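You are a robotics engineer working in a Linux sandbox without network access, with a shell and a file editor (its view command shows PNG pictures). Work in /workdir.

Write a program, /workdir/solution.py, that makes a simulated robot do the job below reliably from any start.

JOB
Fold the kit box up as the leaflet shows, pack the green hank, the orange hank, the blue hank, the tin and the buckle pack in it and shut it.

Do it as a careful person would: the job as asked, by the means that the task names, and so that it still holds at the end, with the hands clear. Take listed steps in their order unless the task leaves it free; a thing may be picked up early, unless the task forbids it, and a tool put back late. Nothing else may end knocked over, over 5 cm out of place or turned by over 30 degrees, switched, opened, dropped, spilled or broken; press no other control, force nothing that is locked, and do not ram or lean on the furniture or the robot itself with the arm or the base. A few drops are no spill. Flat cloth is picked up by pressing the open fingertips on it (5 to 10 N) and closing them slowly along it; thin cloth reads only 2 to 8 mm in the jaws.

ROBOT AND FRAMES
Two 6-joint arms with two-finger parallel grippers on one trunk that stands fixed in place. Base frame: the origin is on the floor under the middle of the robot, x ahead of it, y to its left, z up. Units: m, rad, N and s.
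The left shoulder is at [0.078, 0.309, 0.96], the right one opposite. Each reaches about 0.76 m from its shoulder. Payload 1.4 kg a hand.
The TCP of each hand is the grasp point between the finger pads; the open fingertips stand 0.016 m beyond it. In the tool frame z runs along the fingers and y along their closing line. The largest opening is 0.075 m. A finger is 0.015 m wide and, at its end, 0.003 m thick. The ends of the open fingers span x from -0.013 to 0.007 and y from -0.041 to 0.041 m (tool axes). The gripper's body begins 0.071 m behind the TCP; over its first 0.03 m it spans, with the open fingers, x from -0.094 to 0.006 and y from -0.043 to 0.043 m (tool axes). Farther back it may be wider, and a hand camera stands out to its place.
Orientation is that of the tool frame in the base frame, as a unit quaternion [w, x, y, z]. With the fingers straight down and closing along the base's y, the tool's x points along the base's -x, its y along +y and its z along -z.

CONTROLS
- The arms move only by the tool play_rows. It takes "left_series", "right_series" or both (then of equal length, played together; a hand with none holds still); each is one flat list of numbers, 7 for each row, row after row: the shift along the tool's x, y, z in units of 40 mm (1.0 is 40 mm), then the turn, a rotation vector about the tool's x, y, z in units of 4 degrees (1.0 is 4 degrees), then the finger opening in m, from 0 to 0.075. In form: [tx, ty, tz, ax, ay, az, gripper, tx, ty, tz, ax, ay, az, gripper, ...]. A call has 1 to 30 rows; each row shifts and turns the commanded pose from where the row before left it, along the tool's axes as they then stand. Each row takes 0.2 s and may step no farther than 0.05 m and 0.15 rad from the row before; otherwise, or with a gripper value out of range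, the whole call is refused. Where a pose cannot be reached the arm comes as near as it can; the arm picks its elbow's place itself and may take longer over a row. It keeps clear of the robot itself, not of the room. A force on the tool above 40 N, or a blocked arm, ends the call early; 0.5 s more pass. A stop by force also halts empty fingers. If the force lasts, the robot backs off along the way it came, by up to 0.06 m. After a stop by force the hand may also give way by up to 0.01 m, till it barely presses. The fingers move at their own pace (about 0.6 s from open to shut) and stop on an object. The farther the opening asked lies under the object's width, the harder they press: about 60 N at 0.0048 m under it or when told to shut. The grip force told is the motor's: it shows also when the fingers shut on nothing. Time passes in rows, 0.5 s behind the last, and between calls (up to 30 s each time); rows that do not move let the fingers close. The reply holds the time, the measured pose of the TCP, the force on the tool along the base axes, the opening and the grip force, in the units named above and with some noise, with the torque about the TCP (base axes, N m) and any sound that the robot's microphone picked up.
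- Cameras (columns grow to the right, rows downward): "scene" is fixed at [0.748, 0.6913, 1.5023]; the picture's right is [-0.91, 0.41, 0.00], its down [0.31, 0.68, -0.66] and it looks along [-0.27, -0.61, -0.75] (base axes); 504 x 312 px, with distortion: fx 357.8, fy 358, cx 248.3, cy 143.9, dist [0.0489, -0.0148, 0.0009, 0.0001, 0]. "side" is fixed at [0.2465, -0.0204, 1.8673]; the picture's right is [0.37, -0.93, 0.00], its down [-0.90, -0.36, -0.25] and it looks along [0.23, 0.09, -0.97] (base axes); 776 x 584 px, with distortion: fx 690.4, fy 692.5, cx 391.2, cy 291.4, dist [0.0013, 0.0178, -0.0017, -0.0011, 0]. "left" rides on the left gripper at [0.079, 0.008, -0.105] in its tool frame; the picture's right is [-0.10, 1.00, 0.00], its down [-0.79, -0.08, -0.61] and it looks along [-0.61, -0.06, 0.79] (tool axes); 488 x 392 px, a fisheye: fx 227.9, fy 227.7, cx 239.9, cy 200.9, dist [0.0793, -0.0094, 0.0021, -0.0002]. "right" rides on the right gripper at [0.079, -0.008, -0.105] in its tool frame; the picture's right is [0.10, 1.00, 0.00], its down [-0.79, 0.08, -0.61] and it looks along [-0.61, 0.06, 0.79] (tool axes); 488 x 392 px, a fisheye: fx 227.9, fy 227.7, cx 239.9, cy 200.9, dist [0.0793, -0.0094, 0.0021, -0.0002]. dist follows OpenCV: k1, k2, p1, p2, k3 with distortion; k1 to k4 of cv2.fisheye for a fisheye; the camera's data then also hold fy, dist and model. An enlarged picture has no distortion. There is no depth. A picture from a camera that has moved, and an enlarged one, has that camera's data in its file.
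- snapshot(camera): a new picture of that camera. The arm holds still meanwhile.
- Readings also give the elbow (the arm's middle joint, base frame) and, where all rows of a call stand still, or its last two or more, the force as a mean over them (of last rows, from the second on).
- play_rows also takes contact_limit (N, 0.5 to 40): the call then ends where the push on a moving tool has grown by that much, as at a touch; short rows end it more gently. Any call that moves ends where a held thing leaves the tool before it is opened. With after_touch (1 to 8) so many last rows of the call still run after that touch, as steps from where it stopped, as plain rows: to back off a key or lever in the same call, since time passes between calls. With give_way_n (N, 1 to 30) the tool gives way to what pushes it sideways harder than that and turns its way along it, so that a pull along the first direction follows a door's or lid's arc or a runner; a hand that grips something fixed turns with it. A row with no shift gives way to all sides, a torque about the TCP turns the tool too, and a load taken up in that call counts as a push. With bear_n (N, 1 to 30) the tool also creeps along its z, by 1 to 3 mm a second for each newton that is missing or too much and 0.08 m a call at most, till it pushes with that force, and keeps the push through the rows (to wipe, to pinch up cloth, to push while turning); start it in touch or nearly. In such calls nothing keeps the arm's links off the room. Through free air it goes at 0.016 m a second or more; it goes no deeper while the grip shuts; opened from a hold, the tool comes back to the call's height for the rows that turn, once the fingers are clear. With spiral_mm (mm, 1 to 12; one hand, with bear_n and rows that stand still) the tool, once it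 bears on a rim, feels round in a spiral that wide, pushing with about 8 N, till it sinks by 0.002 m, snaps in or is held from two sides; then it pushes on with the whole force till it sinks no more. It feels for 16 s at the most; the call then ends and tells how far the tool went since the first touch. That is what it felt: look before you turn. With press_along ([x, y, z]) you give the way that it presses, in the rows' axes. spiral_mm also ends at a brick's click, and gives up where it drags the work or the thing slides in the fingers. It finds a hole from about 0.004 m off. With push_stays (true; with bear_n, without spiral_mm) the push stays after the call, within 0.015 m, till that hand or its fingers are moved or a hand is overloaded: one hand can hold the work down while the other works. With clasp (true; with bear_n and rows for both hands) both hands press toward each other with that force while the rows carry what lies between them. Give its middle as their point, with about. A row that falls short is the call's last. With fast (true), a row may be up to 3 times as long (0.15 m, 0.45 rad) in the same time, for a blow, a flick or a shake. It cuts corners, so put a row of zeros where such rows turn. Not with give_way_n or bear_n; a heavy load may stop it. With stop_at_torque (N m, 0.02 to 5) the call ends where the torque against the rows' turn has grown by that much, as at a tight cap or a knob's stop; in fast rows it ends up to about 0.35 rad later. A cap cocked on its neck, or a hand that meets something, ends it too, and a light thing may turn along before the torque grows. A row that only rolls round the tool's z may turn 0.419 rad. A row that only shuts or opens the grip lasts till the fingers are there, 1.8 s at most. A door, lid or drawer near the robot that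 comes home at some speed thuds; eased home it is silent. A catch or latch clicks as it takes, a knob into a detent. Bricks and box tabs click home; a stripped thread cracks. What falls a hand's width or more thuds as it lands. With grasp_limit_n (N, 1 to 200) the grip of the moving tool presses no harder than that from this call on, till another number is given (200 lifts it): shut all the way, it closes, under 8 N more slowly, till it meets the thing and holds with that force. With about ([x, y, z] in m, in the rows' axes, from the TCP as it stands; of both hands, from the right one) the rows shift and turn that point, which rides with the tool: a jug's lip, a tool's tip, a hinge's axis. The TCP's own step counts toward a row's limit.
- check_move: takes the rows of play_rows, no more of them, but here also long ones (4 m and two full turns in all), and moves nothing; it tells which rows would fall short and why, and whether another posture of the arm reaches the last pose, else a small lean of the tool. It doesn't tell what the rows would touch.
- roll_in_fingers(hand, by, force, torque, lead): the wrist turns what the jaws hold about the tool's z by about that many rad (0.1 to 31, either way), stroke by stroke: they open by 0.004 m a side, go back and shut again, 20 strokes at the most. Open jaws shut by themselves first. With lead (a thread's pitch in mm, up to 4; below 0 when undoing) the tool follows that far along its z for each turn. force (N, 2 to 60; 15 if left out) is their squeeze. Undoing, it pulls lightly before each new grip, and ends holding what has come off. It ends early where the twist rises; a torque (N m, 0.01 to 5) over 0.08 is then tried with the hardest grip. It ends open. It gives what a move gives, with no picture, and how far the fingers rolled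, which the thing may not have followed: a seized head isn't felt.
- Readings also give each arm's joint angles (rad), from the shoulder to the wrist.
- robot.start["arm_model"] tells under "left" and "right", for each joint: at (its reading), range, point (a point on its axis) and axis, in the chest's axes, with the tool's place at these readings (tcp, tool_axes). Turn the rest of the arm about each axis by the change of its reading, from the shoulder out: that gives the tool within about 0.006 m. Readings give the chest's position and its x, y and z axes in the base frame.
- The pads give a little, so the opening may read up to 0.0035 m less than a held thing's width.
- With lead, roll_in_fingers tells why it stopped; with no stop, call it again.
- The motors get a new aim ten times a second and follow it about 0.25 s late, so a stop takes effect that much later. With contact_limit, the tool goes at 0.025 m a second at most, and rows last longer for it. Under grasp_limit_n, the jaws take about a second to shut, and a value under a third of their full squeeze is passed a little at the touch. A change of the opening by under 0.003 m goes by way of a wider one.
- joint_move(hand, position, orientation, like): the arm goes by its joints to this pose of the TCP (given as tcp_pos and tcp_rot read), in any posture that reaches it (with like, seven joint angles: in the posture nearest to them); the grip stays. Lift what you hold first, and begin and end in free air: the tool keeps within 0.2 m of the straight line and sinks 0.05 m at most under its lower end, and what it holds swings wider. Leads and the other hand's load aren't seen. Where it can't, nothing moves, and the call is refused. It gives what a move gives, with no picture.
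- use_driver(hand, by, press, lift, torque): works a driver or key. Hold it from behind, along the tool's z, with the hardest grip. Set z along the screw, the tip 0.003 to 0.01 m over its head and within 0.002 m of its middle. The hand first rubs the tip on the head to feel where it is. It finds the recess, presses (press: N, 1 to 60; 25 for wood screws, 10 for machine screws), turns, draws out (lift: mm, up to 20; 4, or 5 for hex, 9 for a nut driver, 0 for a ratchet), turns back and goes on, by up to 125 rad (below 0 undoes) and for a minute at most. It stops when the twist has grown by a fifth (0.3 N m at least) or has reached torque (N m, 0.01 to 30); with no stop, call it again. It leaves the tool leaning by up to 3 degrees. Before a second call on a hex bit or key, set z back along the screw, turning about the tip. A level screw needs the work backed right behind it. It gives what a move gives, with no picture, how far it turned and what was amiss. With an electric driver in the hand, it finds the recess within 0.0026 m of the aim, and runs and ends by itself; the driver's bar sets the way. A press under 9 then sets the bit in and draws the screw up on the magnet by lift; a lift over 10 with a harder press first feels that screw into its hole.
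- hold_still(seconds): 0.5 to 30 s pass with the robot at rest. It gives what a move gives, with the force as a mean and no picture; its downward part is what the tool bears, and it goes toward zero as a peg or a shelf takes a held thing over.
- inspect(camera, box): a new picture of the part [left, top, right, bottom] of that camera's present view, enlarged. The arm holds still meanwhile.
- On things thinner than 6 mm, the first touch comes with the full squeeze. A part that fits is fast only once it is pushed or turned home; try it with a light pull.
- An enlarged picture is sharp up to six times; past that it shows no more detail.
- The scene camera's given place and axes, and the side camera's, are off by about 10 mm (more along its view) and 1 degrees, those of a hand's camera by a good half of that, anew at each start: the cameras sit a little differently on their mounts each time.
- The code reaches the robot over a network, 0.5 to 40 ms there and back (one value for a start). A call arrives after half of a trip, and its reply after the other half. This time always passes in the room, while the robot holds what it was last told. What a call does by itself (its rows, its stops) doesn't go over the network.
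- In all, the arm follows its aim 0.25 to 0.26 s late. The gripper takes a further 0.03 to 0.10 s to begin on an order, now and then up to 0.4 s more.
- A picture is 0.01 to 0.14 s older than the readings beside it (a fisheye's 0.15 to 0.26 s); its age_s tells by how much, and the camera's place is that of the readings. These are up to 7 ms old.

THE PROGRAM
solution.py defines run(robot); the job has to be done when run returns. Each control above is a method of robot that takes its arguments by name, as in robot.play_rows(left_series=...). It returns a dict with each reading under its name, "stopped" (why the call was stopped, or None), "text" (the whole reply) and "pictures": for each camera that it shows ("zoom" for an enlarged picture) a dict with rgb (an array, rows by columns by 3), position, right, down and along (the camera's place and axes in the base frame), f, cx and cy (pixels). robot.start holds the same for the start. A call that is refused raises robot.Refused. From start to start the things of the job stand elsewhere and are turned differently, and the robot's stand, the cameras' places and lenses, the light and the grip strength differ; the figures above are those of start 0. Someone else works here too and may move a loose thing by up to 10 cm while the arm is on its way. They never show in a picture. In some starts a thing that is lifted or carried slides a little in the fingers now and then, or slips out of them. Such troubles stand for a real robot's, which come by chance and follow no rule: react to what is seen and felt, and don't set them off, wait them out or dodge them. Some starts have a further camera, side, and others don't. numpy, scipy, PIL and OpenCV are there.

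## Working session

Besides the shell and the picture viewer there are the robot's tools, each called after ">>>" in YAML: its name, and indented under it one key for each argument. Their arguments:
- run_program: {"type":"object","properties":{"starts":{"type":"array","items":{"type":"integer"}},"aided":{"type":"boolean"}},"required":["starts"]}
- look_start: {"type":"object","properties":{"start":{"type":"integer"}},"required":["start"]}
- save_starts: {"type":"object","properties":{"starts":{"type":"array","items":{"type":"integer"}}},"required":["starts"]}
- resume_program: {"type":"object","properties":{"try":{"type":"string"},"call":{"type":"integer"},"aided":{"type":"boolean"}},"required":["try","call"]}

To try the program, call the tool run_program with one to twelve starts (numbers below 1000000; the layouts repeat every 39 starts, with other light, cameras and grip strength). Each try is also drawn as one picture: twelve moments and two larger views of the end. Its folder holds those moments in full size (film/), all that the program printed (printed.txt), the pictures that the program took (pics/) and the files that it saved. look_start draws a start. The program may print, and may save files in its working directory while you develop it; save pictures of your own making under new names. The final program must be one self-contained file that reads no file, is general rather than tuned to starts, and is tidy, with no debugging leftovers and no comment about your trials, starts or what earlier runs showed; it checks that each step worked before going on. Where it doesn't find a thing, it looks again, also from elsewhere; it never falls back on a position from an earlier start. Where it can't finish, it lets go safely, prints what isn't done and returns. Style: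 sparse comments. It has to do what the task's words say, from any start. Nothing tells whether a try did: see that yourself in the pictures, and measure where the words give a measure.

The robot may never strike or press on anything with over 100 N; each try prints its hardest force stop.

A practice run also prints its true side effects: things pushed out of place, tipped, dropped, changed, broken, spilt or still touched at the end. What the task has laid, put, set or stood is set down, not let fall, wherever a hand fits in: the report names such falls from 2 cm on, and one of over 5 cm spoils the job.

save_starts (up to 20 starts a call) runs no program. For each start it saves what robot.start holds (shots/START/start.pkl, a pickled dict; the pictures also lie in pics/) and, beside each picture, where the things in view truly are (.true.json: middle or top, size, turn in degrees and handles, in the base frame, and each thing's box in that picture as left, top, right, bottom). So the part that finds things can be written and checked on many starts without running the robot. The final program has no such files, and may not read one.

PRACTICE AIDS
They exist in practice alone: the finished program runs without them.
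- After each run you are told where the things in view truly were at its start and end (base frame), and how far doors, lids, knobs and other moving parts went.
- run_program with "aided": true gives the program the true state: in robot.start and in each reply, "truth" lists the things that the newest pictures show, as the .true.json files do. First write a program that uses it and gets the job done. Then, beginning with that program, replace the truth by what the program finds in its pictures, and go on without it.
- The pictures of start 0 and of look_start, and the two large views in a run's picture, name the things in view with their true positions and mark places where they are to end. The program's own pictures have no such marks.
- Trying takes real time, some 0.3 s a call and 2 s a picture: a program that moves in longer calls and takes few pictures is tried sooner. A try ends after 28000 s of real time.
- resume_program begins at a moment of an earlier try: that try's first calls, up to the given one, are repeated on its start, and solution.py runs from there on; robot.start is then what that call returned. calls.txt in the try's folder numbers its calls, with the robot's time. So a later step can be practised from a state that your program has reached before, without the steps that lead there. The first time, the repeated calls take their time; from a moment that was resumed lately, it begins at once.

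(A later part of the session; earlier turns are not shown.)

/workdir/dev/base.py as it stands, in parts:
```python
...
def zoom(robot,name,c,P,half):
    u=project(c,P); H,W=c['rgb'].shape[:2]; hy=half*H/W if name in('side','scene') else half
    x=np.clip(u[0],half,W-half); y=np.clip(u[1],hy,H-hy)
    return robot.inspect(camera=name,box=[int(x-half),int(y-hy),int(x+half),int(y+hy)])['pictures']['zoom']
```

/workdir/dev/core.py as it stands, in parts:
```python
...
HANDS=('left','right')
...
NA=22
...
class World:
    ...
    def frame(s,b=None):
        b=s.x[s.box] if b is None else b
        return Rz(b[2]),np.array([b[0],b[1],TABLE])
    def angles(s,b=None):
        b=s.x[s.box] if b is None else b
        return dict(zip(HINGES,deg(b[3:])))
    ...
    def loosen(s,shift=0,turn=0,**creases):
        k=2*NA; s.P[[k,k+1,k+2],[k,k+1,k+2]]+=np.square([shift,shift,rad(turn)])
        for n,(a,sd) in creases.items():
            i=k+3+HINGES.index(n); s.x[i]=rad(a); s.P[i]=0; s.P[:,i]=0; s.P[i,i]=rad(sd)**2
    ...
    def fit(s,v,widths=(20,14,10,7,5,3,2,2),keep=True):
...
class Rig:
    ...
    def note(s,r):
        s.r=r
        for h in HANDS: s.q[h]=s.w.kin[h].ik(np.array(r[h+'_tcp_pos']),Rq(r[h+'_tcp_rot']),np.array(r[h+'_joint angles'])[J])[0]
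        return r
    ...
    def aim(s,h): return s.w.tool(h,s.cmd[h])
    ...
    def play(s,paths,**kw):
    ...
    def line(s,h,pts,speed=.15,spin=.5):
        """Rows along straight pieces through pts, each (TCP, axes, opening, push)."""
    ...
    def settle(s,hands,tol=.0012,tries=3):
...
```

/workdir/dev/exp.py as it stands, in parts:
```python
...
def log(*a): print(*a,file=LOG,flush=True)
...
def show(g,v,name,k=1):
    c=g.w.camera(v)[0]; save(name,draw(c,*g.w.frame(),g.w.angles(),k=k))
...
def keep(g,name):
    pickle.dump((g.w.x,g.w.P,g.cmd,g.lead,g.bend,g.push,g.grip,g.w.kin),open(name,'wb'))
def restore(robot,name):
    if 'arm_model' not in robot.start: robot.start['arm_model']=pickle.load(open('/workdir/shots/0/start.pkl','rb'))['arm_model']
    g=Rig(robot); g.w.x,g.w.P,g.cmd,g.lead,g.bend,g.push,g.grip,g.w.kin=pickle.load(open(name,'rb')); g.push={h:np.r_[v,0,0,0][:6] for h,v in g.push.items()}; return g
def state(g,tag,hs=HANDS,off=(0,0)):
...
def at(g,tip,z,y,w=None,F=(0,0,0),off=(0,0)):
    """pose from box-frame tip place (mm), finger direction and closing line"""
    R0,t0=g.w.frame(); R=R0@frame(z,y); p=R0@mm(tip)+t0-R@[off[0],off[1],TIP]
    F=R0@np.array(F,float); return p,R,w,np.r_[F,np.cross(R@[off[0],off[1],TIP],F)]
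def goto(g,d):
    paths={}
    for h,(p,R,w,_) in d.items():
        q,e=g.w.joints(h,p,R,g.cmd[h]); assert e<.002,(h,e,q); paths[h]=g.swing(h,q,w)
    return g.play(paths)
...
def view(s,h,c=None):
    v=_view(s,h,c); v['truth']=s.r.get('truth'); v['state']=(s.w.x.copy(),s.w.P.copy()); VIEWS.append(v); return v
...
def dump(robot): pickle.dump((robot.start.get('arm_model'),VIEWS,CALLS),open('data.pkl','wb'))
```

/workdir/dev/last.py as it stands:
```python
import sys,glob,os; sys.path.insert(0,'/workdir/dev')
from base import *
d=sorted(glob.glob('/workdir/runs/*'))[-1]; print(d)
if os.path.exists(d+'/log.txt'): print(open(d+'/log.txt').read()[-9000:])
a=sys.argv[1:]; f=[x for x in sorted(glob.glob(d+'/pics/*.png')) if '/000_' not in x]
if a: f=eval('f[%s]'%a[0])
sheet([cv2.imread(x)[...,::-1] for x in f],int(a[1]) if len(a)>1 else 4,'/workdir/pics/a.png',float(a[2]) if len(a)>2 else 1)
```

View /workdir/pics/a.png

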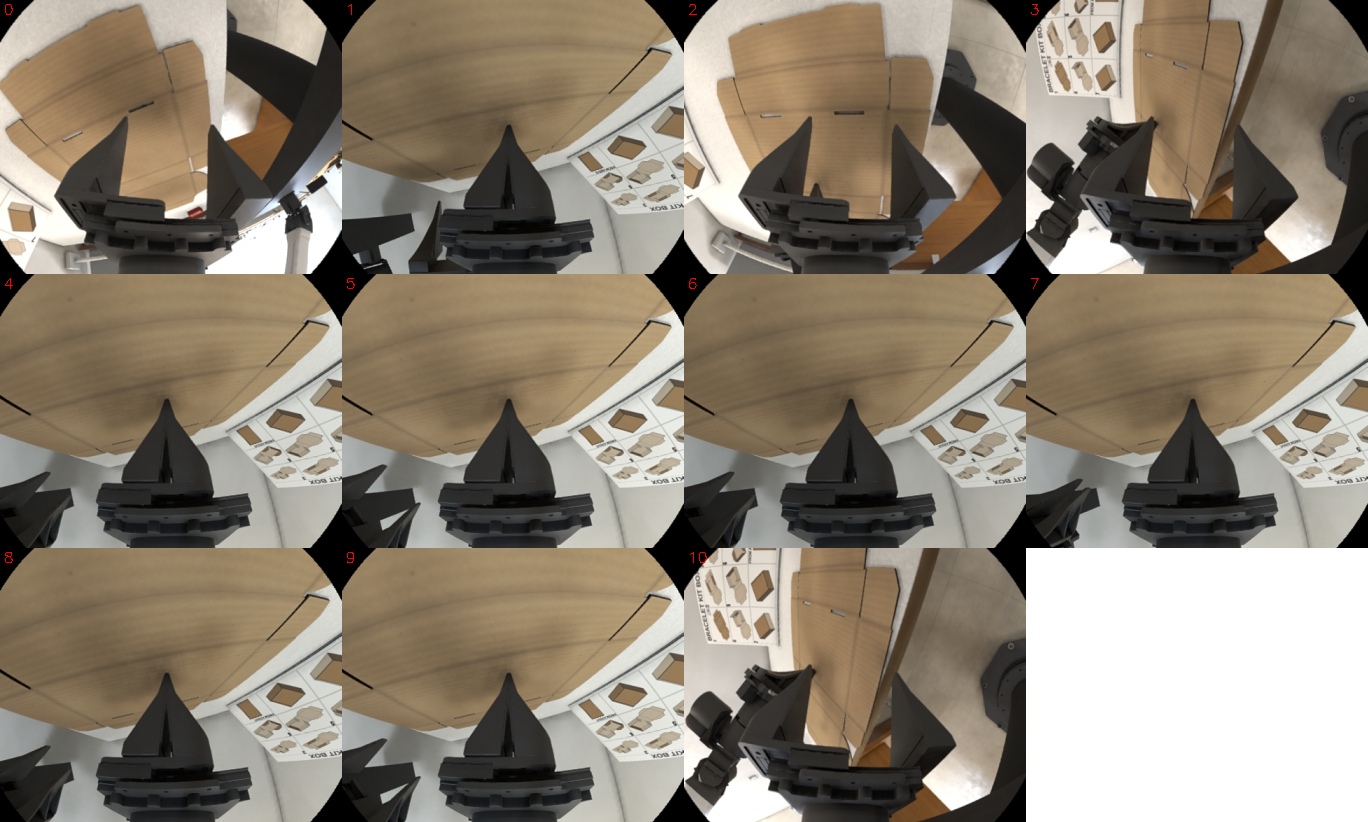

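View /workdir/runs/015_start0/film.png

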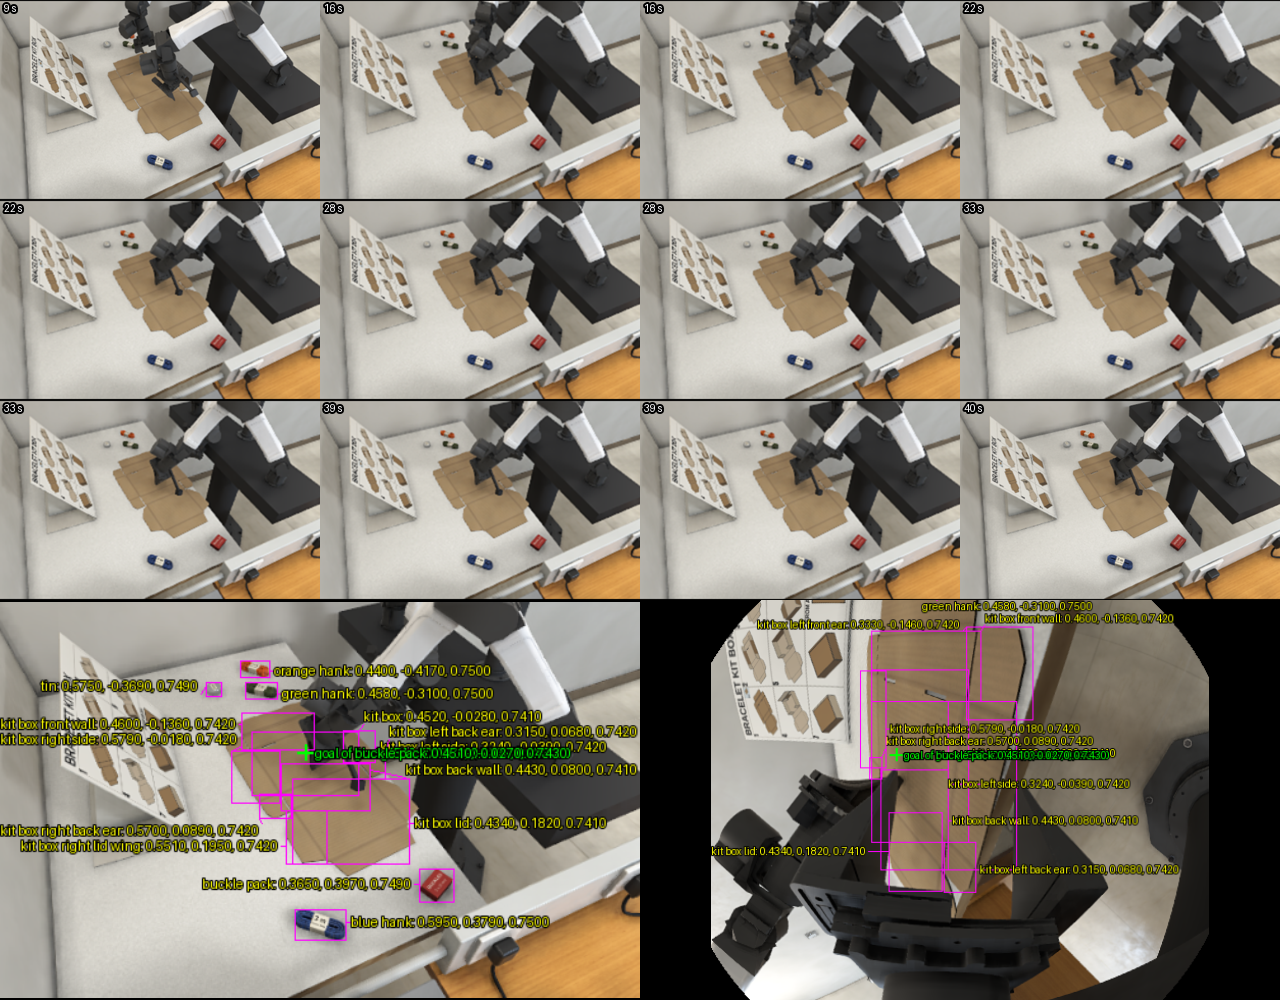

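```bash
cd /workdir && python3 -c "
import pickle,numpy as np
s=pickle.load(open('shots/0/start.pkl','rb'))
print(s.keys())
m=s['arm_model']
for h in m:
    print(h)
    for k,v in m[h].items(): print(' ',k,np.round(v,3).tolist())
"; cat runs/015_start0/calls.txt | tail -22 | head -8
```

```text
dict_keys(['stopped', 'text', 't', 'left_tcp_pos', 'left_tcp_rot', 'left_contact_force', 'left_torque', 'left_width', 'left_grip_force', 'left_joint angles', 'left_elbow', 'right_tcp_pos', 'right_tcp_rot', 'right_contact_force', 'right_torque', 'right_width', 'right_grip_force', 'right_joint angles', 'right_elbow', 'chest position', 'chest axes', 'pictures', 'arm_model'])
left
  at [-0.492, 0.113, 0.0, 1.829, 1.2, 1.581, -0.487]
  range [[-2.583, 3.019], [-1.536, 2.059], [0.0, 0.0], [0.035, 3.054], [-1.536, 1.536], [0.035, 3.107], [-2.059, 2.059]]
  point [[0.06, 0.3, -0.041], [0.078, 0.309, 0.0], [0.078, 0.309, 0.0], [0.104, 0.324, 0.262], [0.324, 0.442, 0.229], [0.359, 0.46, 0.155], [0.324, 0.442, 0.12]]
  axis [[0.0, 0.0, -1.0], [-0.472, 0.882, 0.0], [0.0, 0.0, 0.0], [-0.472, 0.882, 0.0], [-0.472, 0.882, 0.0], [0.882, 0.472, -0.001], [0.005, -0.009, 1.0]]
17 21.9 s play_rows
18 23.3 s play_rows
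19 24.4 s play_rows
20 25.7 s play_rows
21 26.8 s play_rows
22 26.8 s snapshot
23 28.1 s play_rows
24 29.4 s play_rowsTraceback (most recent call last):
  File "<string>", line 8, in <module>
    for k,v in m[h].items(): print(' ',k,np.round(v,3).tolist())
                                         ~~~~~~~~^^^^^
    return _wrapfunc(a, 'round', decimals=decimals, out=out)
    return _wrapit(obj, method, *args, **kwds)
    result = getattr(arr, method)(*args, **kwds)
numpy._core._exceptions._UFuncOutputCastingError: Cannot cast ufunc 'multiply' output from dtype('float64') to dtype('bool') with casting rule 'same_kind'
```

```bash
cd /workdir
cat > dev/t1.py <<'E'
from core import *
s=pickle.load(open('/workdir/shots/0/start.pkl','rb'))
for h in HANDS:
    m=s['arm_model'][h]; K=Kin(m); print(h,m.keys()); print(K.pt,K.ax,K.p,K.R)
ims=[]
for n in range(39):
    s=pickle.load(open(f'/workdir/shots/{n}/start.pkl','rb')); print(n,[ (k,np.round(c['position'],2).tolist()) for k,c in s['pictures'].items() if k in('scene','side')],np.round(s['chest position'],3), np.round(s['arm_model']['left']['point'][0],3))
E
cd dev && python3 t1.py
```

```text
left dict_keys(['at', 'range', 'point', 'axis', 'slides', 'tcp', 'tool_axes'])
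[[0.06   0.3    0.9191]
 [0.0776 0.3094 0.96  ]
 [0.1039 0.3235 1.2223]
 [0.3243 0.4416 1.1894]
 [0.3591 0.4602 1.1154]
 [0.3241 0.4419 1.0801]] [[ 0.      0.     -1.    ]
 [-0.4722  0.8815  0.    ]
 [-0.4722  0.8815  0.    ]
 [-0.4722  0.8815  0.    ]
 [ 0.8815  0.4722 -0.0006]
 [ 0.0054 -0.0089  0.9999]] [0.2793 0.4428 0.9493] [[-1.     -0.0048 -0.0054]
 [-0.0048  0.9999  0.0089]
 [ 0.0054  0.0089 -0.9999]]
right dict_keys(['at', 'range', 'point', 'axis', 'slides', 'tcp', 'tool_axes'])
[[ 0.06   -0.3     0.9191]
 [ 0.0783 -0.292   0.96  ]
 [ 0.0936 -0.2853  1.2235]
 [ 0.3227 -0.1852  1.2573]
 [ 0.3587 -0.1694  1.1832]
 [ 0.3224 -0.1851  1.148 ]] [[ 0.      0.      1.    ]
 [-0.4005  0.9163  0.    ]
 [-0.4005  0.9163  0.    ]
 [-0.4005  0.9163  0.    ]
 [-0.9163 -0.4005  0.002 ]
 [-0.0045  0.0052 -1.    ]] [ 0.2778 -0.1844  1.0172] [[-1.     -0.0007 -0.0045]
 [-0.0007  1.      0.0052]
 [ 0.0045  0.0052 -1.    ]]
0 [('scene', [0.75, 0.69, 1.5]), ('side', [0.25, -0.02, 1.87])] [-0.    0.    0.96] [ 0.06   0.3   -0.041]
1 [('scene', [0.29, 0.67, 1.59]), ('side', [0.68, 0.49, 2.08])] [-0.    0.    0.96] [ 0.06   0.3   -0.041]
2 [('scene', [0.73, 0.46, 1.71]), ('side', [0.05, 0.1, 2.19])] [-0.    0.    0.96] [ 0.06   0.3   -0.041]
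3 [('scene', [0.82, 0.96, 1.65]), ('side', [-0.13, 1.2, 1.88])] [-0.    0.    0.96] [ 0.06   0.3   -0.041]
4 [('scene', [0.82, 0.62, 1.56]), ('side', [0.3, -0.11, 1.82])] [0.   0.   0.96] [ 0.06   0.3   -0.041]
5 [('scene', [0.37, 0.78, 1.53]), ('side', [0.31, 0.06, 1.82])] [-0.   -0.    0.96] [ 0.06   0.3   -0.041]
6 [('scene', [0.08, 0.73, 1.45]), ('side', [0.55, -0.18, 1.82])] [ 0.   -0.    0.96] [ 0.06   0.3   -0.041]
7 [('scene', [0.75, 0.77, 1.4]), ('side', [0.1, 0.09, 1.79])] [ 0.   -0.    0.96] [ 0.06   0.3   -0.041]
8 [('scene', [0.82, 0.52, 1.59]), ('side', [0.04, 0.17, 1.77])] [-0.   -0.    0.96] [ 0.06   0.3   -0.041]
9 [('scene', [0.78, 0.38, 1.67]), ('side', [-0.07, -0.14, 2.11])] [-0.   -0.    0.96] [ 0.06   0.3   -0.041]
10 [('scene', [-0.39, 0.98, 2.06]), ('side', [0.22, -0.13, 1.83])] [0.   0.   0.96] [ 0.06   0.3   -0.041]
11 [('scene', [0.71, 0.69, 1.53]), ('side', [0.14, 0.18, 1.8])] [ 0.   -0.    0.96] [ 0.06   0.3   -0.041]
12 [('scene', [0.58, 0.69, 1.5]), ('side', [0.03, 1.6, 2.28])] [-0.   -0.    0.96] [ 0.06   0.3   -0.041]
13 [('scene', [-0.41, 0.69, 1.54]), ('side', [0.53, -0.37, 1.77])] [0.   0.   0.96] [ 0.06   0.3   -0.041]
14 [('scene', [0.81, 0.6, 1.53]), ('side', [0.17, 0.14, 1.8])] [ 0.   -0.    0.96] [ 0.06   0.3   -0.041]
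15 [('scene', [-0.21, 0.42, 1.48]), ('side', [0.0, -0.19, 2.15])] [-0.   -0.    0.96] [ 0.06   0.3   -0.041]
16 [('scene', [0.75, 0.6, 1.46]), ('side', [0.19, 0.03, 1.79])] [ 0.   -0.    0.96] [ 0.06   0.3   -0.041]
17 [('scene', [-0.11, 0.34, 1.7]), ('side', [0.12, -0.37, 1.81])] [-0.   -0.    0.96] [ 0.06   0.3   -0.041]
18 [('scene', [0.71, 0.66, 1.46]), ('side', [0.33, -0.03, 1.8])] [ 0.   -0.    0.96] [ 0.06   0.3   -0.041]
19 [('scene', [0.74, -0.37, 1.64]), ('side', [0.12, 0.06, 1.79])] [-0.    0.    0.96] [ 0.06   0.3   -0.041]
20 [('scene', [0.86, 0.71, 1.42]), ('side', [0.21, -0.27, 2.12])] [-0.   -0.    0.96] [ 0.06   0.3   -0.041]
21 [('scene', [0.54, 0.8, 1.44]), ('side', [0.77, -0.06, 1.85])] [0.   0.   0.96] [ 0.06   0.3   -0.041]
22 [('scene', [0.83, -0.29, 1.64]), ('side', [0.24, 0.05, 1.79])] [-0.    0.    0.96] [ 0.06   0.3   -0.041]
23 [('scene', [0.14, 1.05, 1.68]), ('side', [0.69, -0.1, 1.82])] [0.   0.   0.96] [ 0.06   0.3   -0.041]
24 [('scene', [0.52, 0.61, 1.54]), ('side', [0.18, -0.25, 1.81])] [-0.   -0.    0.96] [ 0.06   0.3   -0.041]
25 [('scene', [0.72, 0.7, 1.35]), ('side', [0.04, -0.23, 2.04])] [-0.   -0.    0.96] [ 0.06   0.3   -0.041]
26 [('scene', [0.62, 0.7, 1.42]), ('side', [-0.11, -0.27, 2.09])] [ 0.   -0.    0.96] [ 0.06   0.3   -0.041]
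27 [('scene', [0.81, 0.72, 1.43]), ('side', [0.15, 0.19, 1.78])] [-0.   -0.    0.96] [ 0.06   0.3   -0.041]
28 [('scene', [0.81, 0.32, 1.66]), ('side', [0.12, -0.16, 2.14])] [ 0.   -0.    0.96] [ 0.06   0.3   -0.041]
29 [('scene', [0.6, 0.79, 1.56]), ('side', [0.12, 0.17, 1.83])] [-0.    0.    0.96] [ 0.06   0.3   -0.041]
30 [('scene', [-0.06, 0.51, 1.48]), ('side', [0.68, -0.06, 1.74])] [-0.    0.    0.96] [ 0.06   0.3   -0.041]
31 [('scene', [-0.2, 1.17, 1.95]), ('side', [0.65, -0.09, 2.15])] [-0.    0.    0.96] [ 0.06   0.3   -0.041]
32 [('scene', [0.23, 0.81, 1.85]), ('side', [0.28, 0.16, 1.82])] [0.   0.   0.96] [ 0.06   0.3   -0.041]
33 [('scene', [0.3, 0.53, 1.67]), ('side', [0.02, -0.01, 2.13])] [ 0.   -0.    0.96] [ 0.06   0.3   -0.041]
34 [('scene', [0.81, 0.81, 1.8]), ('side', [0.13, -0.18, 2.11])] [ 0.   -0.    0.96] [ 0.06   0.3   -0.041]
35 [('scene', [0.77, 0.34, 1.65]), ('side', [0.14, -0.16, 1.76])] [0.   0.   0.96] [ 0.06   0.3   -0.041]
36 [('scene', [0.18, 1.05, 1.61]), ('side', [0.61, 0.08, 1.8])] [ 0.   -0.    0.96] [ 0.06   0.3   -0.041]
37 [('scene', [0.66, 0.68, 1.5]), ('side', [0.11, -0.1, 1.77])] [ 0.   -0.    0.96] [ 0.06   0.3   -0.041]
38 [('scene', [0.83, 0.44, 1.68]), ('side', [0.02, -0.03, 2.13])] [-0.    0.    0.96] [ 0.06   0.3   -0.041]
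```

```bash
cd /workdir && cat > solution.py <<'E'
import sys; sys.path.insert(0,'/workdir/dev')
from exp import *
def run(robot):
    g=restore(robot,'/workdir/runs/010_start0/cal.pkl'); h='right'; Z=[]
    def arms():
        for cam,half in(('scene',130),('side',230)):
            c=robot.snapshot(camera=cam)['pictures'][cam]; Z.append((zoom(robot,cam,c,np.array([.3,.05,1.0]),half),dict(g.q),dict(g.grip)))
    zl,yl=[0.1,-.6,-1],[0,1,0]
    goto(g,{'left':at(g,[50,50,30],zl,yl,0),'right':at(g,[-170,-200,120],[.3,0,-1],[-1,0,0],OPEN,off=(0,.0375))})
    g.settle(HANDS); arms()
    g.play({'left':g.line('left',[at(g,[50,50,5],zl,yl,0),at(g,[50,50,5],zl,yl,0,(0,0,-12)),at(g,[0,50,5],zl,yl,0,(-4,0,-12)),at(g,[0,50,5],zl,yl,0,(0,0,-12)),at(g,[0,50,5],zl,yl,0,(0,0,-22))],.05)}); state(g,'drag')
    w=g.w; w.x[2*NA:2*NA+2]+=(w.frame()[0]@[-.05,0,0])[:2]; w.loosen(.01,3)
    zr=[np.sin(rad(25)),0,-np.cos(rad(25))]; yr=[-1,0,0]; off=(0,.0375)
    g.play({h:g.line(h,[at(g,[-170,-50,30],zr,yr,OPEN,off=off)])}); g.settle([h])
    v=g.view(h); log(w.fit(v)[:2],w.x[2*NA:2*NA+3])
    g.play({h:g.line(h,[at(g,P,zr,yr,OPEN,off=off) for P in([-165,-50,-10],[-150,-50,-10])],.06)}); state(g,'under',[h],off); Z.append((g.view(h),dict(g.q),dict(g.grip))); arms()
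    keep(g,'under.pkl'); pickle.dump(Z,open('z.pkl','wb'))
    for a in (0,5,10,15,20,30,40,50,60):
        r=53; c,s_=np.cos(rad(a)),np.sin(rad(a))
        g.play({h:g.line(h,[at(g,[-101.5-r*c+4.6,-50,r*s_-10],zr,yr,OPEN,(6*c+3*s_,0,3*c-6*s_),off)],.03)}); state(g,'arc%d'%a,[h],off)
        if a in(15,30,60): g.view(h)
    keep(g,'end.pkl'); dump(robot)
E
```

```text
(no output)
```

>>> resume_program:
  try: "010_start0"
  call: 9
  aided: true

```text
start 0: the program ran to its end; ended at 30 s after 28 calls; force stops 0; side effects: kit is still touched; picture: runs/016_start0/film.png
truly, at the start (base frame, m): kit box middle [0.477, -0.028, 0.741], turned 5.0 degrees; green hank middle [0.458, -0.31, 0.75], turned 135.0 degrees; kit box inside top [0.477, -0.026, 0.743], turned 5.0 degrees; orange hank middle [0.44, -0.417, 0.75], turned 129.0 degrees; blue hank middle [0.595, 0.379, 0.75], turned 136.0 degrees; tin middle [0.575, -0.369, 0.749], turned -84.0 degrees; buckle pack middle [0.365, 0.397, 0.749], turned -157.0 degrees; cord end fuser plug middle [0.38, 0.553, 0.83], turned 180.0 degrees; charging pad plug middle [0.1, 0.553, 0.83], turned 180.0 degrees; kit box left front ear middle [0.359, -0.146, 0.741], turned to -0.0 degrees (shut 90.0, open 0.0); cord end fuser cord middle [0.379, 0.641, 0.76]; kit box lid flap middle [0.451, 0.281, 0.741], turned to 0.0 degrees (shut 90.0, open 0.0); kit box left side middle [0.349, -0.039, 0.741], turned to 0.0 degrees (shut 90.0, open 0.0); kit box left lid wing middle [0.342, 0.176, 0.741], turned to 0.0 degrees (shut 90.0, open 0.0); kit box wall top middle [0.489, -0.166, 0.741], turned to -0.0 degrees (shut 90.0, open 0.0); kit box front wall middle [0.486, -0.136, 0.741], turned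 to -0.0 degrees (shut 90.0, open 0.0)
truly, at the end (base frame, m): kit box middle [0.45, -0.028, 0.741], turned 5.0 degrees; green hank middle [0.458, -0.31, 0.75], turned 135.0 degrees; kit box inside top [0.45, -0.026, 0.743], turned 5.0 degrees; orange hank middle [0.44, -0.417, 0.75], turned 129.0 degrees; blue hank middle [0.595, 0.379, 0.75], turned 136.0 degrees; tin middle [0.575, -0.369, 0.749], turned -84.0 degrees; buckle pack middle [0.365, 0.397, 0.749], turned -157.0 degrees; kit box back wall middle [0.44, 0.08, 0.741], turned to 0.1 degrees (shut 90.0, open 0.0); kit box right back ear middle [0.567, 0.091, 0.742], turned to 0.1 degrees (shut 90.0, open 0.0); kit box left side middle [0.322, -0.04, 0.742], turned to 1.1 degrees (shut 90.0, open 0.0); kit box right side middle [0.577, -0.016, 0.742], turned to 0.1 degrees (shut 90.0, open 0.0); kit box left front ear middle [0.332, -0.147, 0.742], turned to -0.0 degrees (shut 90.0, open 0.0); kit box front wall middle [0.46, -0.136, 0.742], turned to 0.2 degrees (shut 90.0, open 0.0); kit box wall top middle [0.463, -0.166, 0.742], turned to 0.0 degrees (shut 90.0, open 0.0); kit box lid middle [0.43, 0.182, 0.742], turned to -0.1 degrees (shut 90.0, open 0.0); kit box inner wall middle [0.465, -0.195, 0.742], turned to 0.0 degrees (shut 90.0, open 0.0)
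truly, parts that move: kit box left front ear turns from 90 (shut) to 0 (open) degrees: -0 at the start, -0 to -0 on the way, -0 at the end; kit box lid flap turns from 90 (shut) to 0 (open) degrees: 0 at the start, 0 to 0 on the way, 0 at the end; kit box left side turns from 90 (shut) to 0 (open) degrees: 0 at the start, 0 to 1.1 on the way, 1.1 at the end; kit box left lid wing turns from 90 (shut) to 0 (open) degrees: 0 at the start, 0 to 0 on the way, 0 at the end; kit box wall top turns from 90 (shut) to 0 (open) degrees: -0 at the start, -0 to -0 on the way, 0 at the end; kit box front wall turns from 90 (shut) to 0 (open) degrees: -0 at the start, -0 to 0.2 on the way, 0.2 at the end; kit box lid turns from 90 (shut) to 0 (open) degrees: 0 at the start, -0.1 to 0 on the way, -0.1 at the end; kit box inner wall turns from 90 (shut) to 0 (open) degrees: -0 at the start, -0 to -0 on the way, 0 at the end
```

```bash
cd /workdir && python3 dev/last.py '4:6]+f[10:' 3 .8
```

```text
/workdir/runs/016_start0
drag L tip 11.8 57.5 -0.5 | aim-tip -11.8 -7.5 5.5 | F 5.0 -1.6 19.6 | w 0.0 g 42.4 R tip -134.6 -199.5 130.8 | aim-tip 0.5 -0.5 0.0 | F -0.8 -1.1 -2.1 | w 75.4 g 0.1  {} [([0.449, -0.028], 5.0)]
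(81, 105) [ 0.4592 -0.0154  0.1045]
under R tip -155.6 -52.4 -12.4 | aim-tip 5.6 2.4 2.4 | F -5.3 -1.5 3.3 | w 75.4 g 0.0  {} [([0.449, -0.028], 5.0)]
arc0 R tip -154.1 -51.2 -11.8 | aim-tip 4.1 1.2 1.8 | F -8.1 1.1 -3.0 | w 75.4 g 0.1  {} [([0.449, -0.028], 5.0)]
arc5 R tip -153.9 -51.0 -10.0 | aim-tip 4.2 0.9 4.6 | F -7.3 -0.1 -10.0 | w 75.4 g 0.2  {} [([0.449, -0.028], 5.0)]
arc10 R tip -154.0 -50.9 -6.8 | aim-tip 4.8 0.9 6.1 | F -7.4 -0.1 -8.4 | w 75.4 g 0.2  {} [([0.449, -0.028], 5.0)]
arc15 R tip -153.9 -50.8 -4.7 | aim-tip 5.7 0.8 8.5 | F -6.2 1.7 -8.3 | w 75.4 g 0.2  {} [([0.449, -0.028], 5.0)]
arc20 R tip -153.9 -50.9 -2.0 | aim-tip 7.1 0.9 10.2 | F -7.5 -0.2 -8.1 | w 75.4 g 0.4  {} [([0.449, -0.028], 5.0)]
arc30 R tip -104.9 -30.9 36.0 | aim-tip -38.0 -19.2 -19.4 | F -0.1 1.0 -2.7 | w 75.4 g 0.2  {'left side': 1.1} [([0.45, -0.028], 5.0)]
arc40 R tip -99.7 -34.5 40.1 | aim-tip -37.9 -15.5 -16.0 | F -2.2 -0.4 -2.8 | w 75.4 g 0.2  {'left side': 1.1} [([0.45, -0.028], 5.0)]
arc50 R tip -96.2 -37.6 42.5 | aim-tip -34.8 -12.4 -11.9 | F -1.9 -2.7 -1.4 | w 75.4 g 0.0  {'left side': 1.1} [([0.45, -0.028], 5.0)]
arc60 R tip -94.1 -39.0 46.5 | aim-tip -29.3 -11.0 -10.6 | F -0.8 -0.2 -1.9 | w 75.4 g 0.1  {'left side': 1.1} [([0.45, -0.028], 5.0)]
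```

View /workdir/pics/a.png

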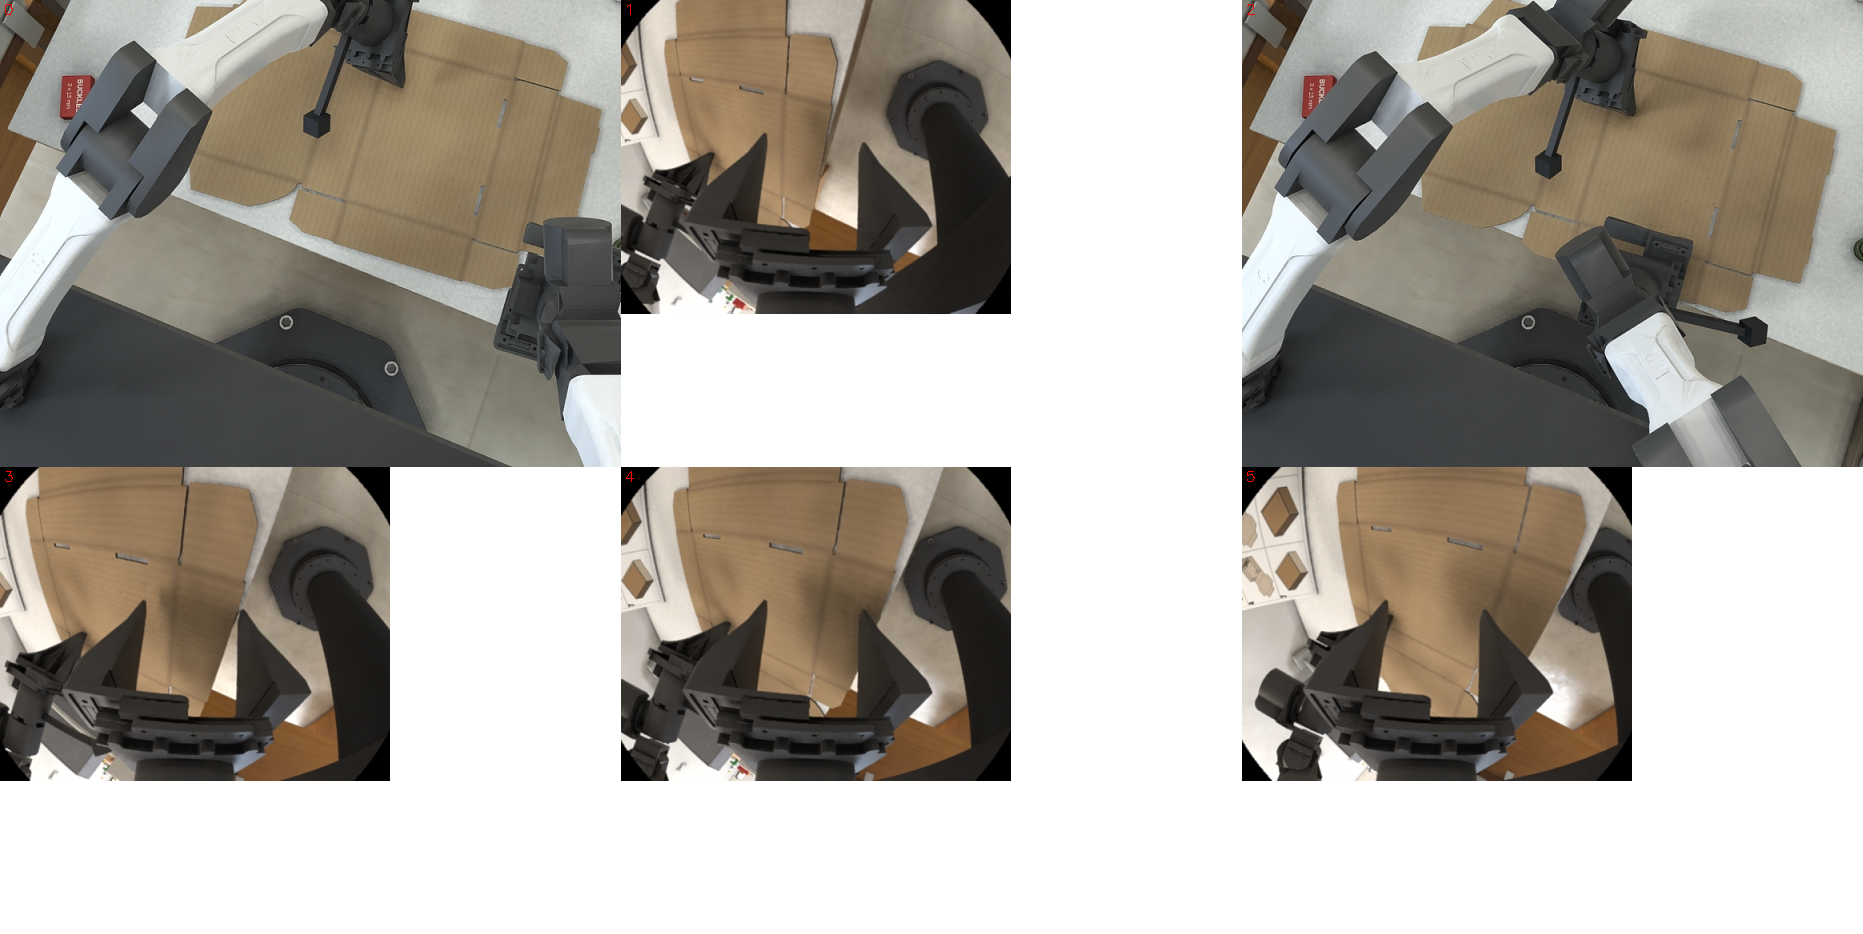

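```bash
cd /workdir && cat > solution.py <<'E'
import sys; sys.path.insert(0,'/workdir/dev')
from exp import *
def run(robot):
    g=restore(robot,'/workdir/runs/010_start0/cal.pkl'); h='right'
    zl,yl=[0.1,-.6,-1],[0,1,0]
    goto(g,{'left':at(g,[70,50,30],zl,yl,0),'right':at(g,[-170,-200,120],[.3,0,-1],[-1,0,0],OPEN,off=(0,.0375))})
    g.play({'left':g.line('left',[at(g,[70,50,5],zl,yl,0),at(g,[70,50,5],zl,yl,0,(0,0,-12)),at(g,[10,50,5],zl,yl,0,(-7,0,-12)),at(g,[10,50,5],zl,yl,0,(-7,0,-12)),at(g,[10,50,5],zl,yl,0,(0,0,-12)),at(g,[10,50,5],zl,yl,0,(0,0,-24))],.05)}); state(g,'drag')
    w=g.w; w.x[2*NA:2*NA+2]+=(w.frame()[0]@[-.05,0,0])[:2]; w.loosen(.01,3)
    zr=[np.sin(rad(40)),0,-np.cos(rad(40))]; yr=[-1,0,0]; off=(0,.0375)
    g.play({h:g.line(h,[at(g,[-170,-50,30],zr,yr,OPEN,off=off)])}); g.settle([h])
    v=g.view(h); log(w.fit(v)[:2],w.x[2*NA:2*NA+3])
    g.play({h:g.line(h,[at(g,P,zr,yr,OPEN,off=off) for P in([-165,-50,-12],[-145,-50,-12])],.06)}); state(g,'under',[h],off); g.view(h)
    keep(g,'under.pkl')
    for a in (0,5,10,15,20,30,40,50,60):
        r=53; c,s_=np.cos(rad(a)),np.sin(rad(a))
        g.play({h:g.line(h,[at(g,[-101.5-r*c+10,-50,r*s_-12],zr,yr,OPEN,(3*c+3*s_,0,3*c-3*s_),off)],.03)}); state(g,'arc%d'%a,[h],off)
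        if a in(15,30,60): g.view(h)
    keep(g,'end.pkl'); dump(robot)
E
```

```text
(no output)
```

>>> resume_program:
  try: "010_start0"
  call: 9
  aided: true

```text
start 0: the program ran to its end; ended at 29 s after 19 calls; force stops 0; side effects: kit is still touched; kit left side is still touched; picture: runs/017_start0/film.png
truly, at the start (base frame, m): kit box middle [0.477, -0.028, 0.741], turned 5.0 degrees; green hank middle [0.458, -0.31, 0.75], turned 135.0 degrees; kit box inside top [0.477, -0.026, 0.743], turned 5.0 degrees; orange hank middle [0.44, -0.417, 0.75], turned 129.0 degrees; blue hank middle [0.595, 0.379, 0.75], turned 136.0 degrees; tin middle [0.575, -0.369, 0.749], turned -84.0 degrees; buckle pack middle [0.365, 0.397, 0.749], turned -157.0 degrees; cord end fuser plug middle [0.38, 0.553, 0.83], turned 180.0 degrees; charging pad plug middle [0.1, 0.553, 0.83], turned 180.0 degrees; kit box left front ear middle [0.359, -0.146, 0.741], turned to -0.0 degrees (shut 90.0, open 0.0); cord end fuser cord middle [0.379, 0.641, 0.76]; kit box lid flap middle [0.451, 0.281, 0.741], turned to 0.0 degrees (shut 90.0, open 0.0); kit box left side middle [0.349, -0.039, 0.741], turned to 0.0 degrees (shut 90.0, open 0.0); kit box left lid wing middle [0.342, 0.176, 0.741], turned to 0.0 degrees (shut 90.0, open 0.0); kit box wall top middle [0.489, -0.166, 0.741], turned to -0.0 degrees (shut 90.0, open 0.0); kit box front wall middle [0.486, -0.136, 0.741], turned to -0.0 degrees (shut 90.0, open 0.0)
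truly, at the end (base frame, m): kit box middle [0.423, -0.034, 0.742], turned 6.0 degrees; green hank middle [0.458, -0.31, 0.75], turned 135.0 degrees; kit box inside top [0.423, -0.033, 0.743], turned 6.0 degrees; orange hank middle [0.44, -0.417, 0.75], turned 129.0 degrees; blue hank middle [0.595, 0.379, 0.75], turned 136.0 degrees; tin middle [0.575, -0.369, 0.749], turned -84.0 degrees; buckle pack middle [0.365, 0.397, 0.749], turned -157.0 degrees; kit box left side middle [0.305, -0.047, 0.762], turned to 50.6 degrees (shut 90.0, open 0.0); kit box left front ear middle [0.317, -0.154, 0.762], turned to -0.0 degrees (shut 90.0, open 0.0); kit box right back ear middle [0.539, 0.086, 0.742], turned to 0.2 degrees (shut 90.0, open 0.0); kit box back wall middle [0.412, 0.073, 0.742], turned to 0.2 degrees (shut 90.0, open 0.0); kit box right side middle [0.551, -0.021, 0.742], turned to 0.2 degrees (shut 90.0, open 0.0); kit box front wall middle [0.435, -0.142, 0.742], turned to 0.2 degrees (shut 90.0, open 0.0); kit box wall top middle [0.438, -0.172, 0.742], turned to -0.0 degrees (shut 90.0, open 0.0); kit box left back ear middle [0.294, 0.06, 0.762], turned to 0.3 degrees (shut 90.0, open 0.0); kit box right lid wing middle [0.517, 0.192, 0.742], turned to 0.0 degrees (shut 90.0, open 0.0)
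truly, parts that move: kit box left front ear turns from 90 (shut) to 0 (open) degrees: -0 at the start, -0 to -0 on the way, -0 at the end; kit box lid flap turns from 90 (shut) to 0 (open) degrees: 0 at the start, 0 to 0 on the way, 0 at the end; kit box left side turns from 90 (shut) to 0 (open) degrees: 0 at the start, 0 to 50.6 on the way, 50.6 at the end; kit box left lid wing turns from 90 (shut) to 0 (open) degrees: 0 at the start, 0 to 0 on the way, 0 at the end; kit box wall top turns from 90 (shut) to 0 (open) degrees: -0 at the start, -0 to -0 on the way, -0 at the end; kit box front wall turns from 90 (shut) to 0 (open) degrees: -0 at the start, -0 to 0.2 on the way, 0.2 at the end; kit box lid turns from 90 (shut) to 0 (open) degrees: 0 at the start, -0.1 to 0 on the way, -0.1 at the end; kit box inner wall turns from 90 (shut) to 0 (open) degrees: -0 at the start, -0 to -0 on the way, -0 at the end
```

```bash
cd /workdir && python3 dev/last.py '1:' 3 .8
```

```text
/workdir/runs/017_start0
drag L tip 3.8 56.7 -1.3 | aim-tip 6.2 -6.7 6.3 | F 2.1 -0.1 22.6 | w 0.0 g 42.6 R tip -133.1 -201.4 131.7 | aim-tip -1.0 1.4 -1.0 | F 3.3 1.8 -0.7 | w 75.4 g 0.0  {} [([0.421, -0.032], 5.0)]
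(79, 88) [ 0.4335 -0.0238  0.1022]
under R tip -146.1 -50.9 -13.9 | aim-tip 1.1 0.9 1.9 | F -2.7 -1.3 1.4 | w 75.4 g 0.0  {} [([0.421, -0.032], 5.0)]
arc0 R tip -142.1 -47.2 -11.9 | aim-tip -2.4 -2.8 -0.1 | F -4.4 -0.8 -1.1 | w 75.4 g 0.2  {'left side': 2.3} [([0.421, -0.033], 5.0)]
arc5 R tip -141.5 -47.3 -4.3 | aim-tip -2.8 -2.8 -3.1 | F -2.0 1.4 -6.2 | w 75.4 g 0.0  {'left side': 10.6} [([0.421, -0.033], 5.0)]
arc10 R tip -140.4 -47.7 -0.3 | aim-tip -3.4 -2.3 -2.5 | F -2.5 0.4 -6.2 | w 75.4 g 0.2  {'left side': 14.6} [([0.422, -0.033], 5.0)]
arc15 R tip -138.6 -48.8 3.7 | aim-tip -4.2 -1.2 -2.0 | F -3.9 -0.9 -4.4 | w 75.4 g 0.2  {'left side': 19.2} [([0.422, -0.033], 5.0)]
arc20 R tip -138.1 -48.7 6.0 | aim-tip -3.2 -1.3 0.2 | F -3.9 -1.2 -7.8 | w 75.4 g 0.4  {'left side': 21.4} [([0.422, -0.033], 5.0)]
arc30 R tip -134.0 -49.8 14.0 | aim-tip -3.5 -0.3 0.5 | F -3.2 -0.9 -5.6 | w 75.4 g 0.1  {'left side': 31.3} [([0.422, -0.033], 6.0)]
arc40 R tip -129.1 -50.4 20.8 | aim-tip -3.0 0.4 1.3 | F -3.9 -2.0 -5.3 | w 75.4 g 0.3  {'left side': 40.1} [([0.422, -0.034], 6.0)]
arc50 R tip -125.0 -51.1 25.3 | aim-tip -0.6 1.1 3.3 | F -3.3 -1.1 -6.7 | w 75.4 g 0.5  {'left side': 46.7} [([0.423, -0.034], 6.0)]
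arc60 R tip -121.9 -52.4 27.4 | aim-tip 3.8 2.4 6.5 | F -3.0 -0.2 -7.3 | w 75.4 g 0.6  {'left side': 50.6} [([0.423, -0.034], 6.0)]
```

View /workdir/pics/a.png

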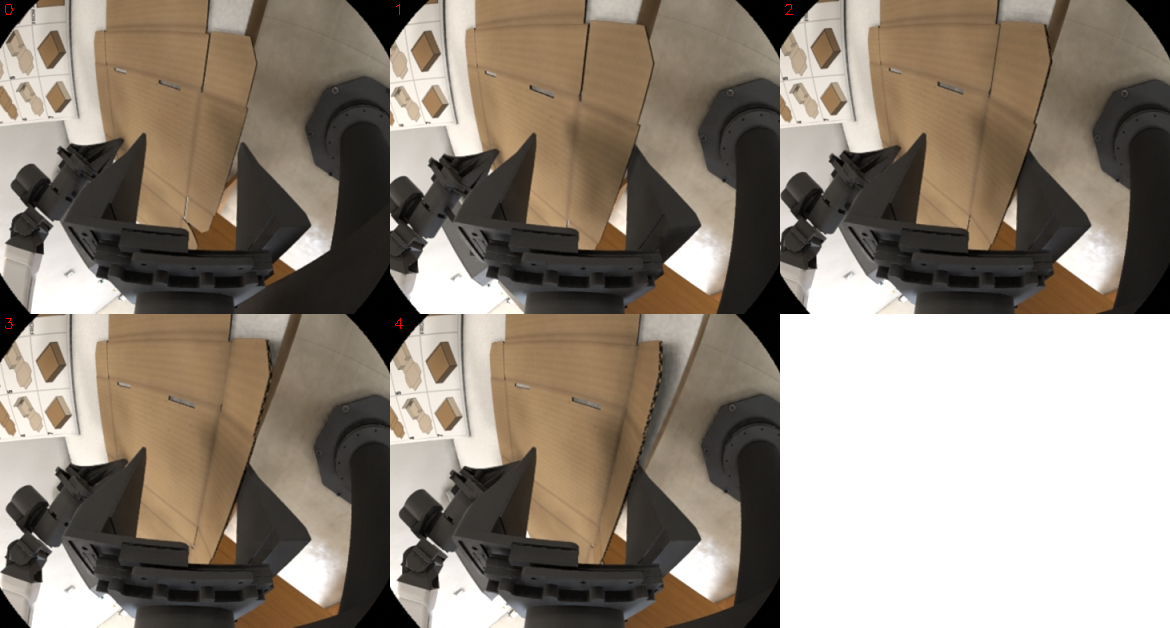

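```bash
cd /workdir && cat > solution.py <<'E'
import sys; sys.path.insert(0,'/workdir/dev')
from exp import *
def run(robot):
    g=restore(robot,'/workdir/runs/017_start0/end.pkl'); h='right'; w=g.w
    def ang(): return [t['now'] for t in g.r['truth'] if t['name']=='kit box left side'][0]
    def G(a,wd,r=30,t=None,dz=0):
        c,s=np.cos(rad(a)),np.sin(rad(a)); t=rad(a if t is None else t)
        return at(g,[-101.5-r*c,-40,1.5+r*s+dz],[np.cos(t),0,-np.sin(t)],[-1,0,0],wd)
    def look(tag):
        a=ang(); w.loosen(.004,2,sideL=(a,5)); v=g.view(h); n=w.fit(v)[:2]; show(g,v,tag+'.png'); log(tag,'true',a,'est %.1f'%w.angles()['sideL'],n,w.x[2*NA:2*NA+3]); return a
    zr=[np.sin(rad(40)),0,-np.cos(rad(40))]
    g.play({h:g.line(h,[at(g,[-160,-50,10],zr,[-1,0,0],OPEN,off=(0,.0375))],.04)}); state(g,'rel',[h])
    p,R=g.aim('left'); g.play({'left':g.line('left',[(p,R,0),(p+[0,0,.03],R,0),(p+[0,.2,.15],R,0)])}); state(g,'wait',[h])
    a=look('a0')
    for top,hold in((90,0),(110,0),(110,5),(130,0),(130,0),(145,0)):
        t=max(a,50)
        g.play({h:g.line(h,[G(a,OPEN,t=t,r=35),G(a,0.001,t=t,r=35)]+[G(a,0.001,t=t,r=35)]*4,.06)}); state(g,'grip',[h])
        g.play({h:g.line(h,[G(x,.001,r=35) for x in np.linspace(t,top,6)],.06)}); state(g,'top%d'%top,[h])
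        if hold: g.note(robot.hold_still(seconds=hold))
        g.play({h:g.line(h,[G(top,.06,r=35)]*3+[G(top-20,.06,r=35)],.06)}); state(g,'open',[h])
        a=look('a%d'%top)
    g.note(robot.hold_still(seconds=20)); state(g,'late',[h])
    keep(g,'end.pkl'); dump(robot)
E
```

```text
(no output)
```

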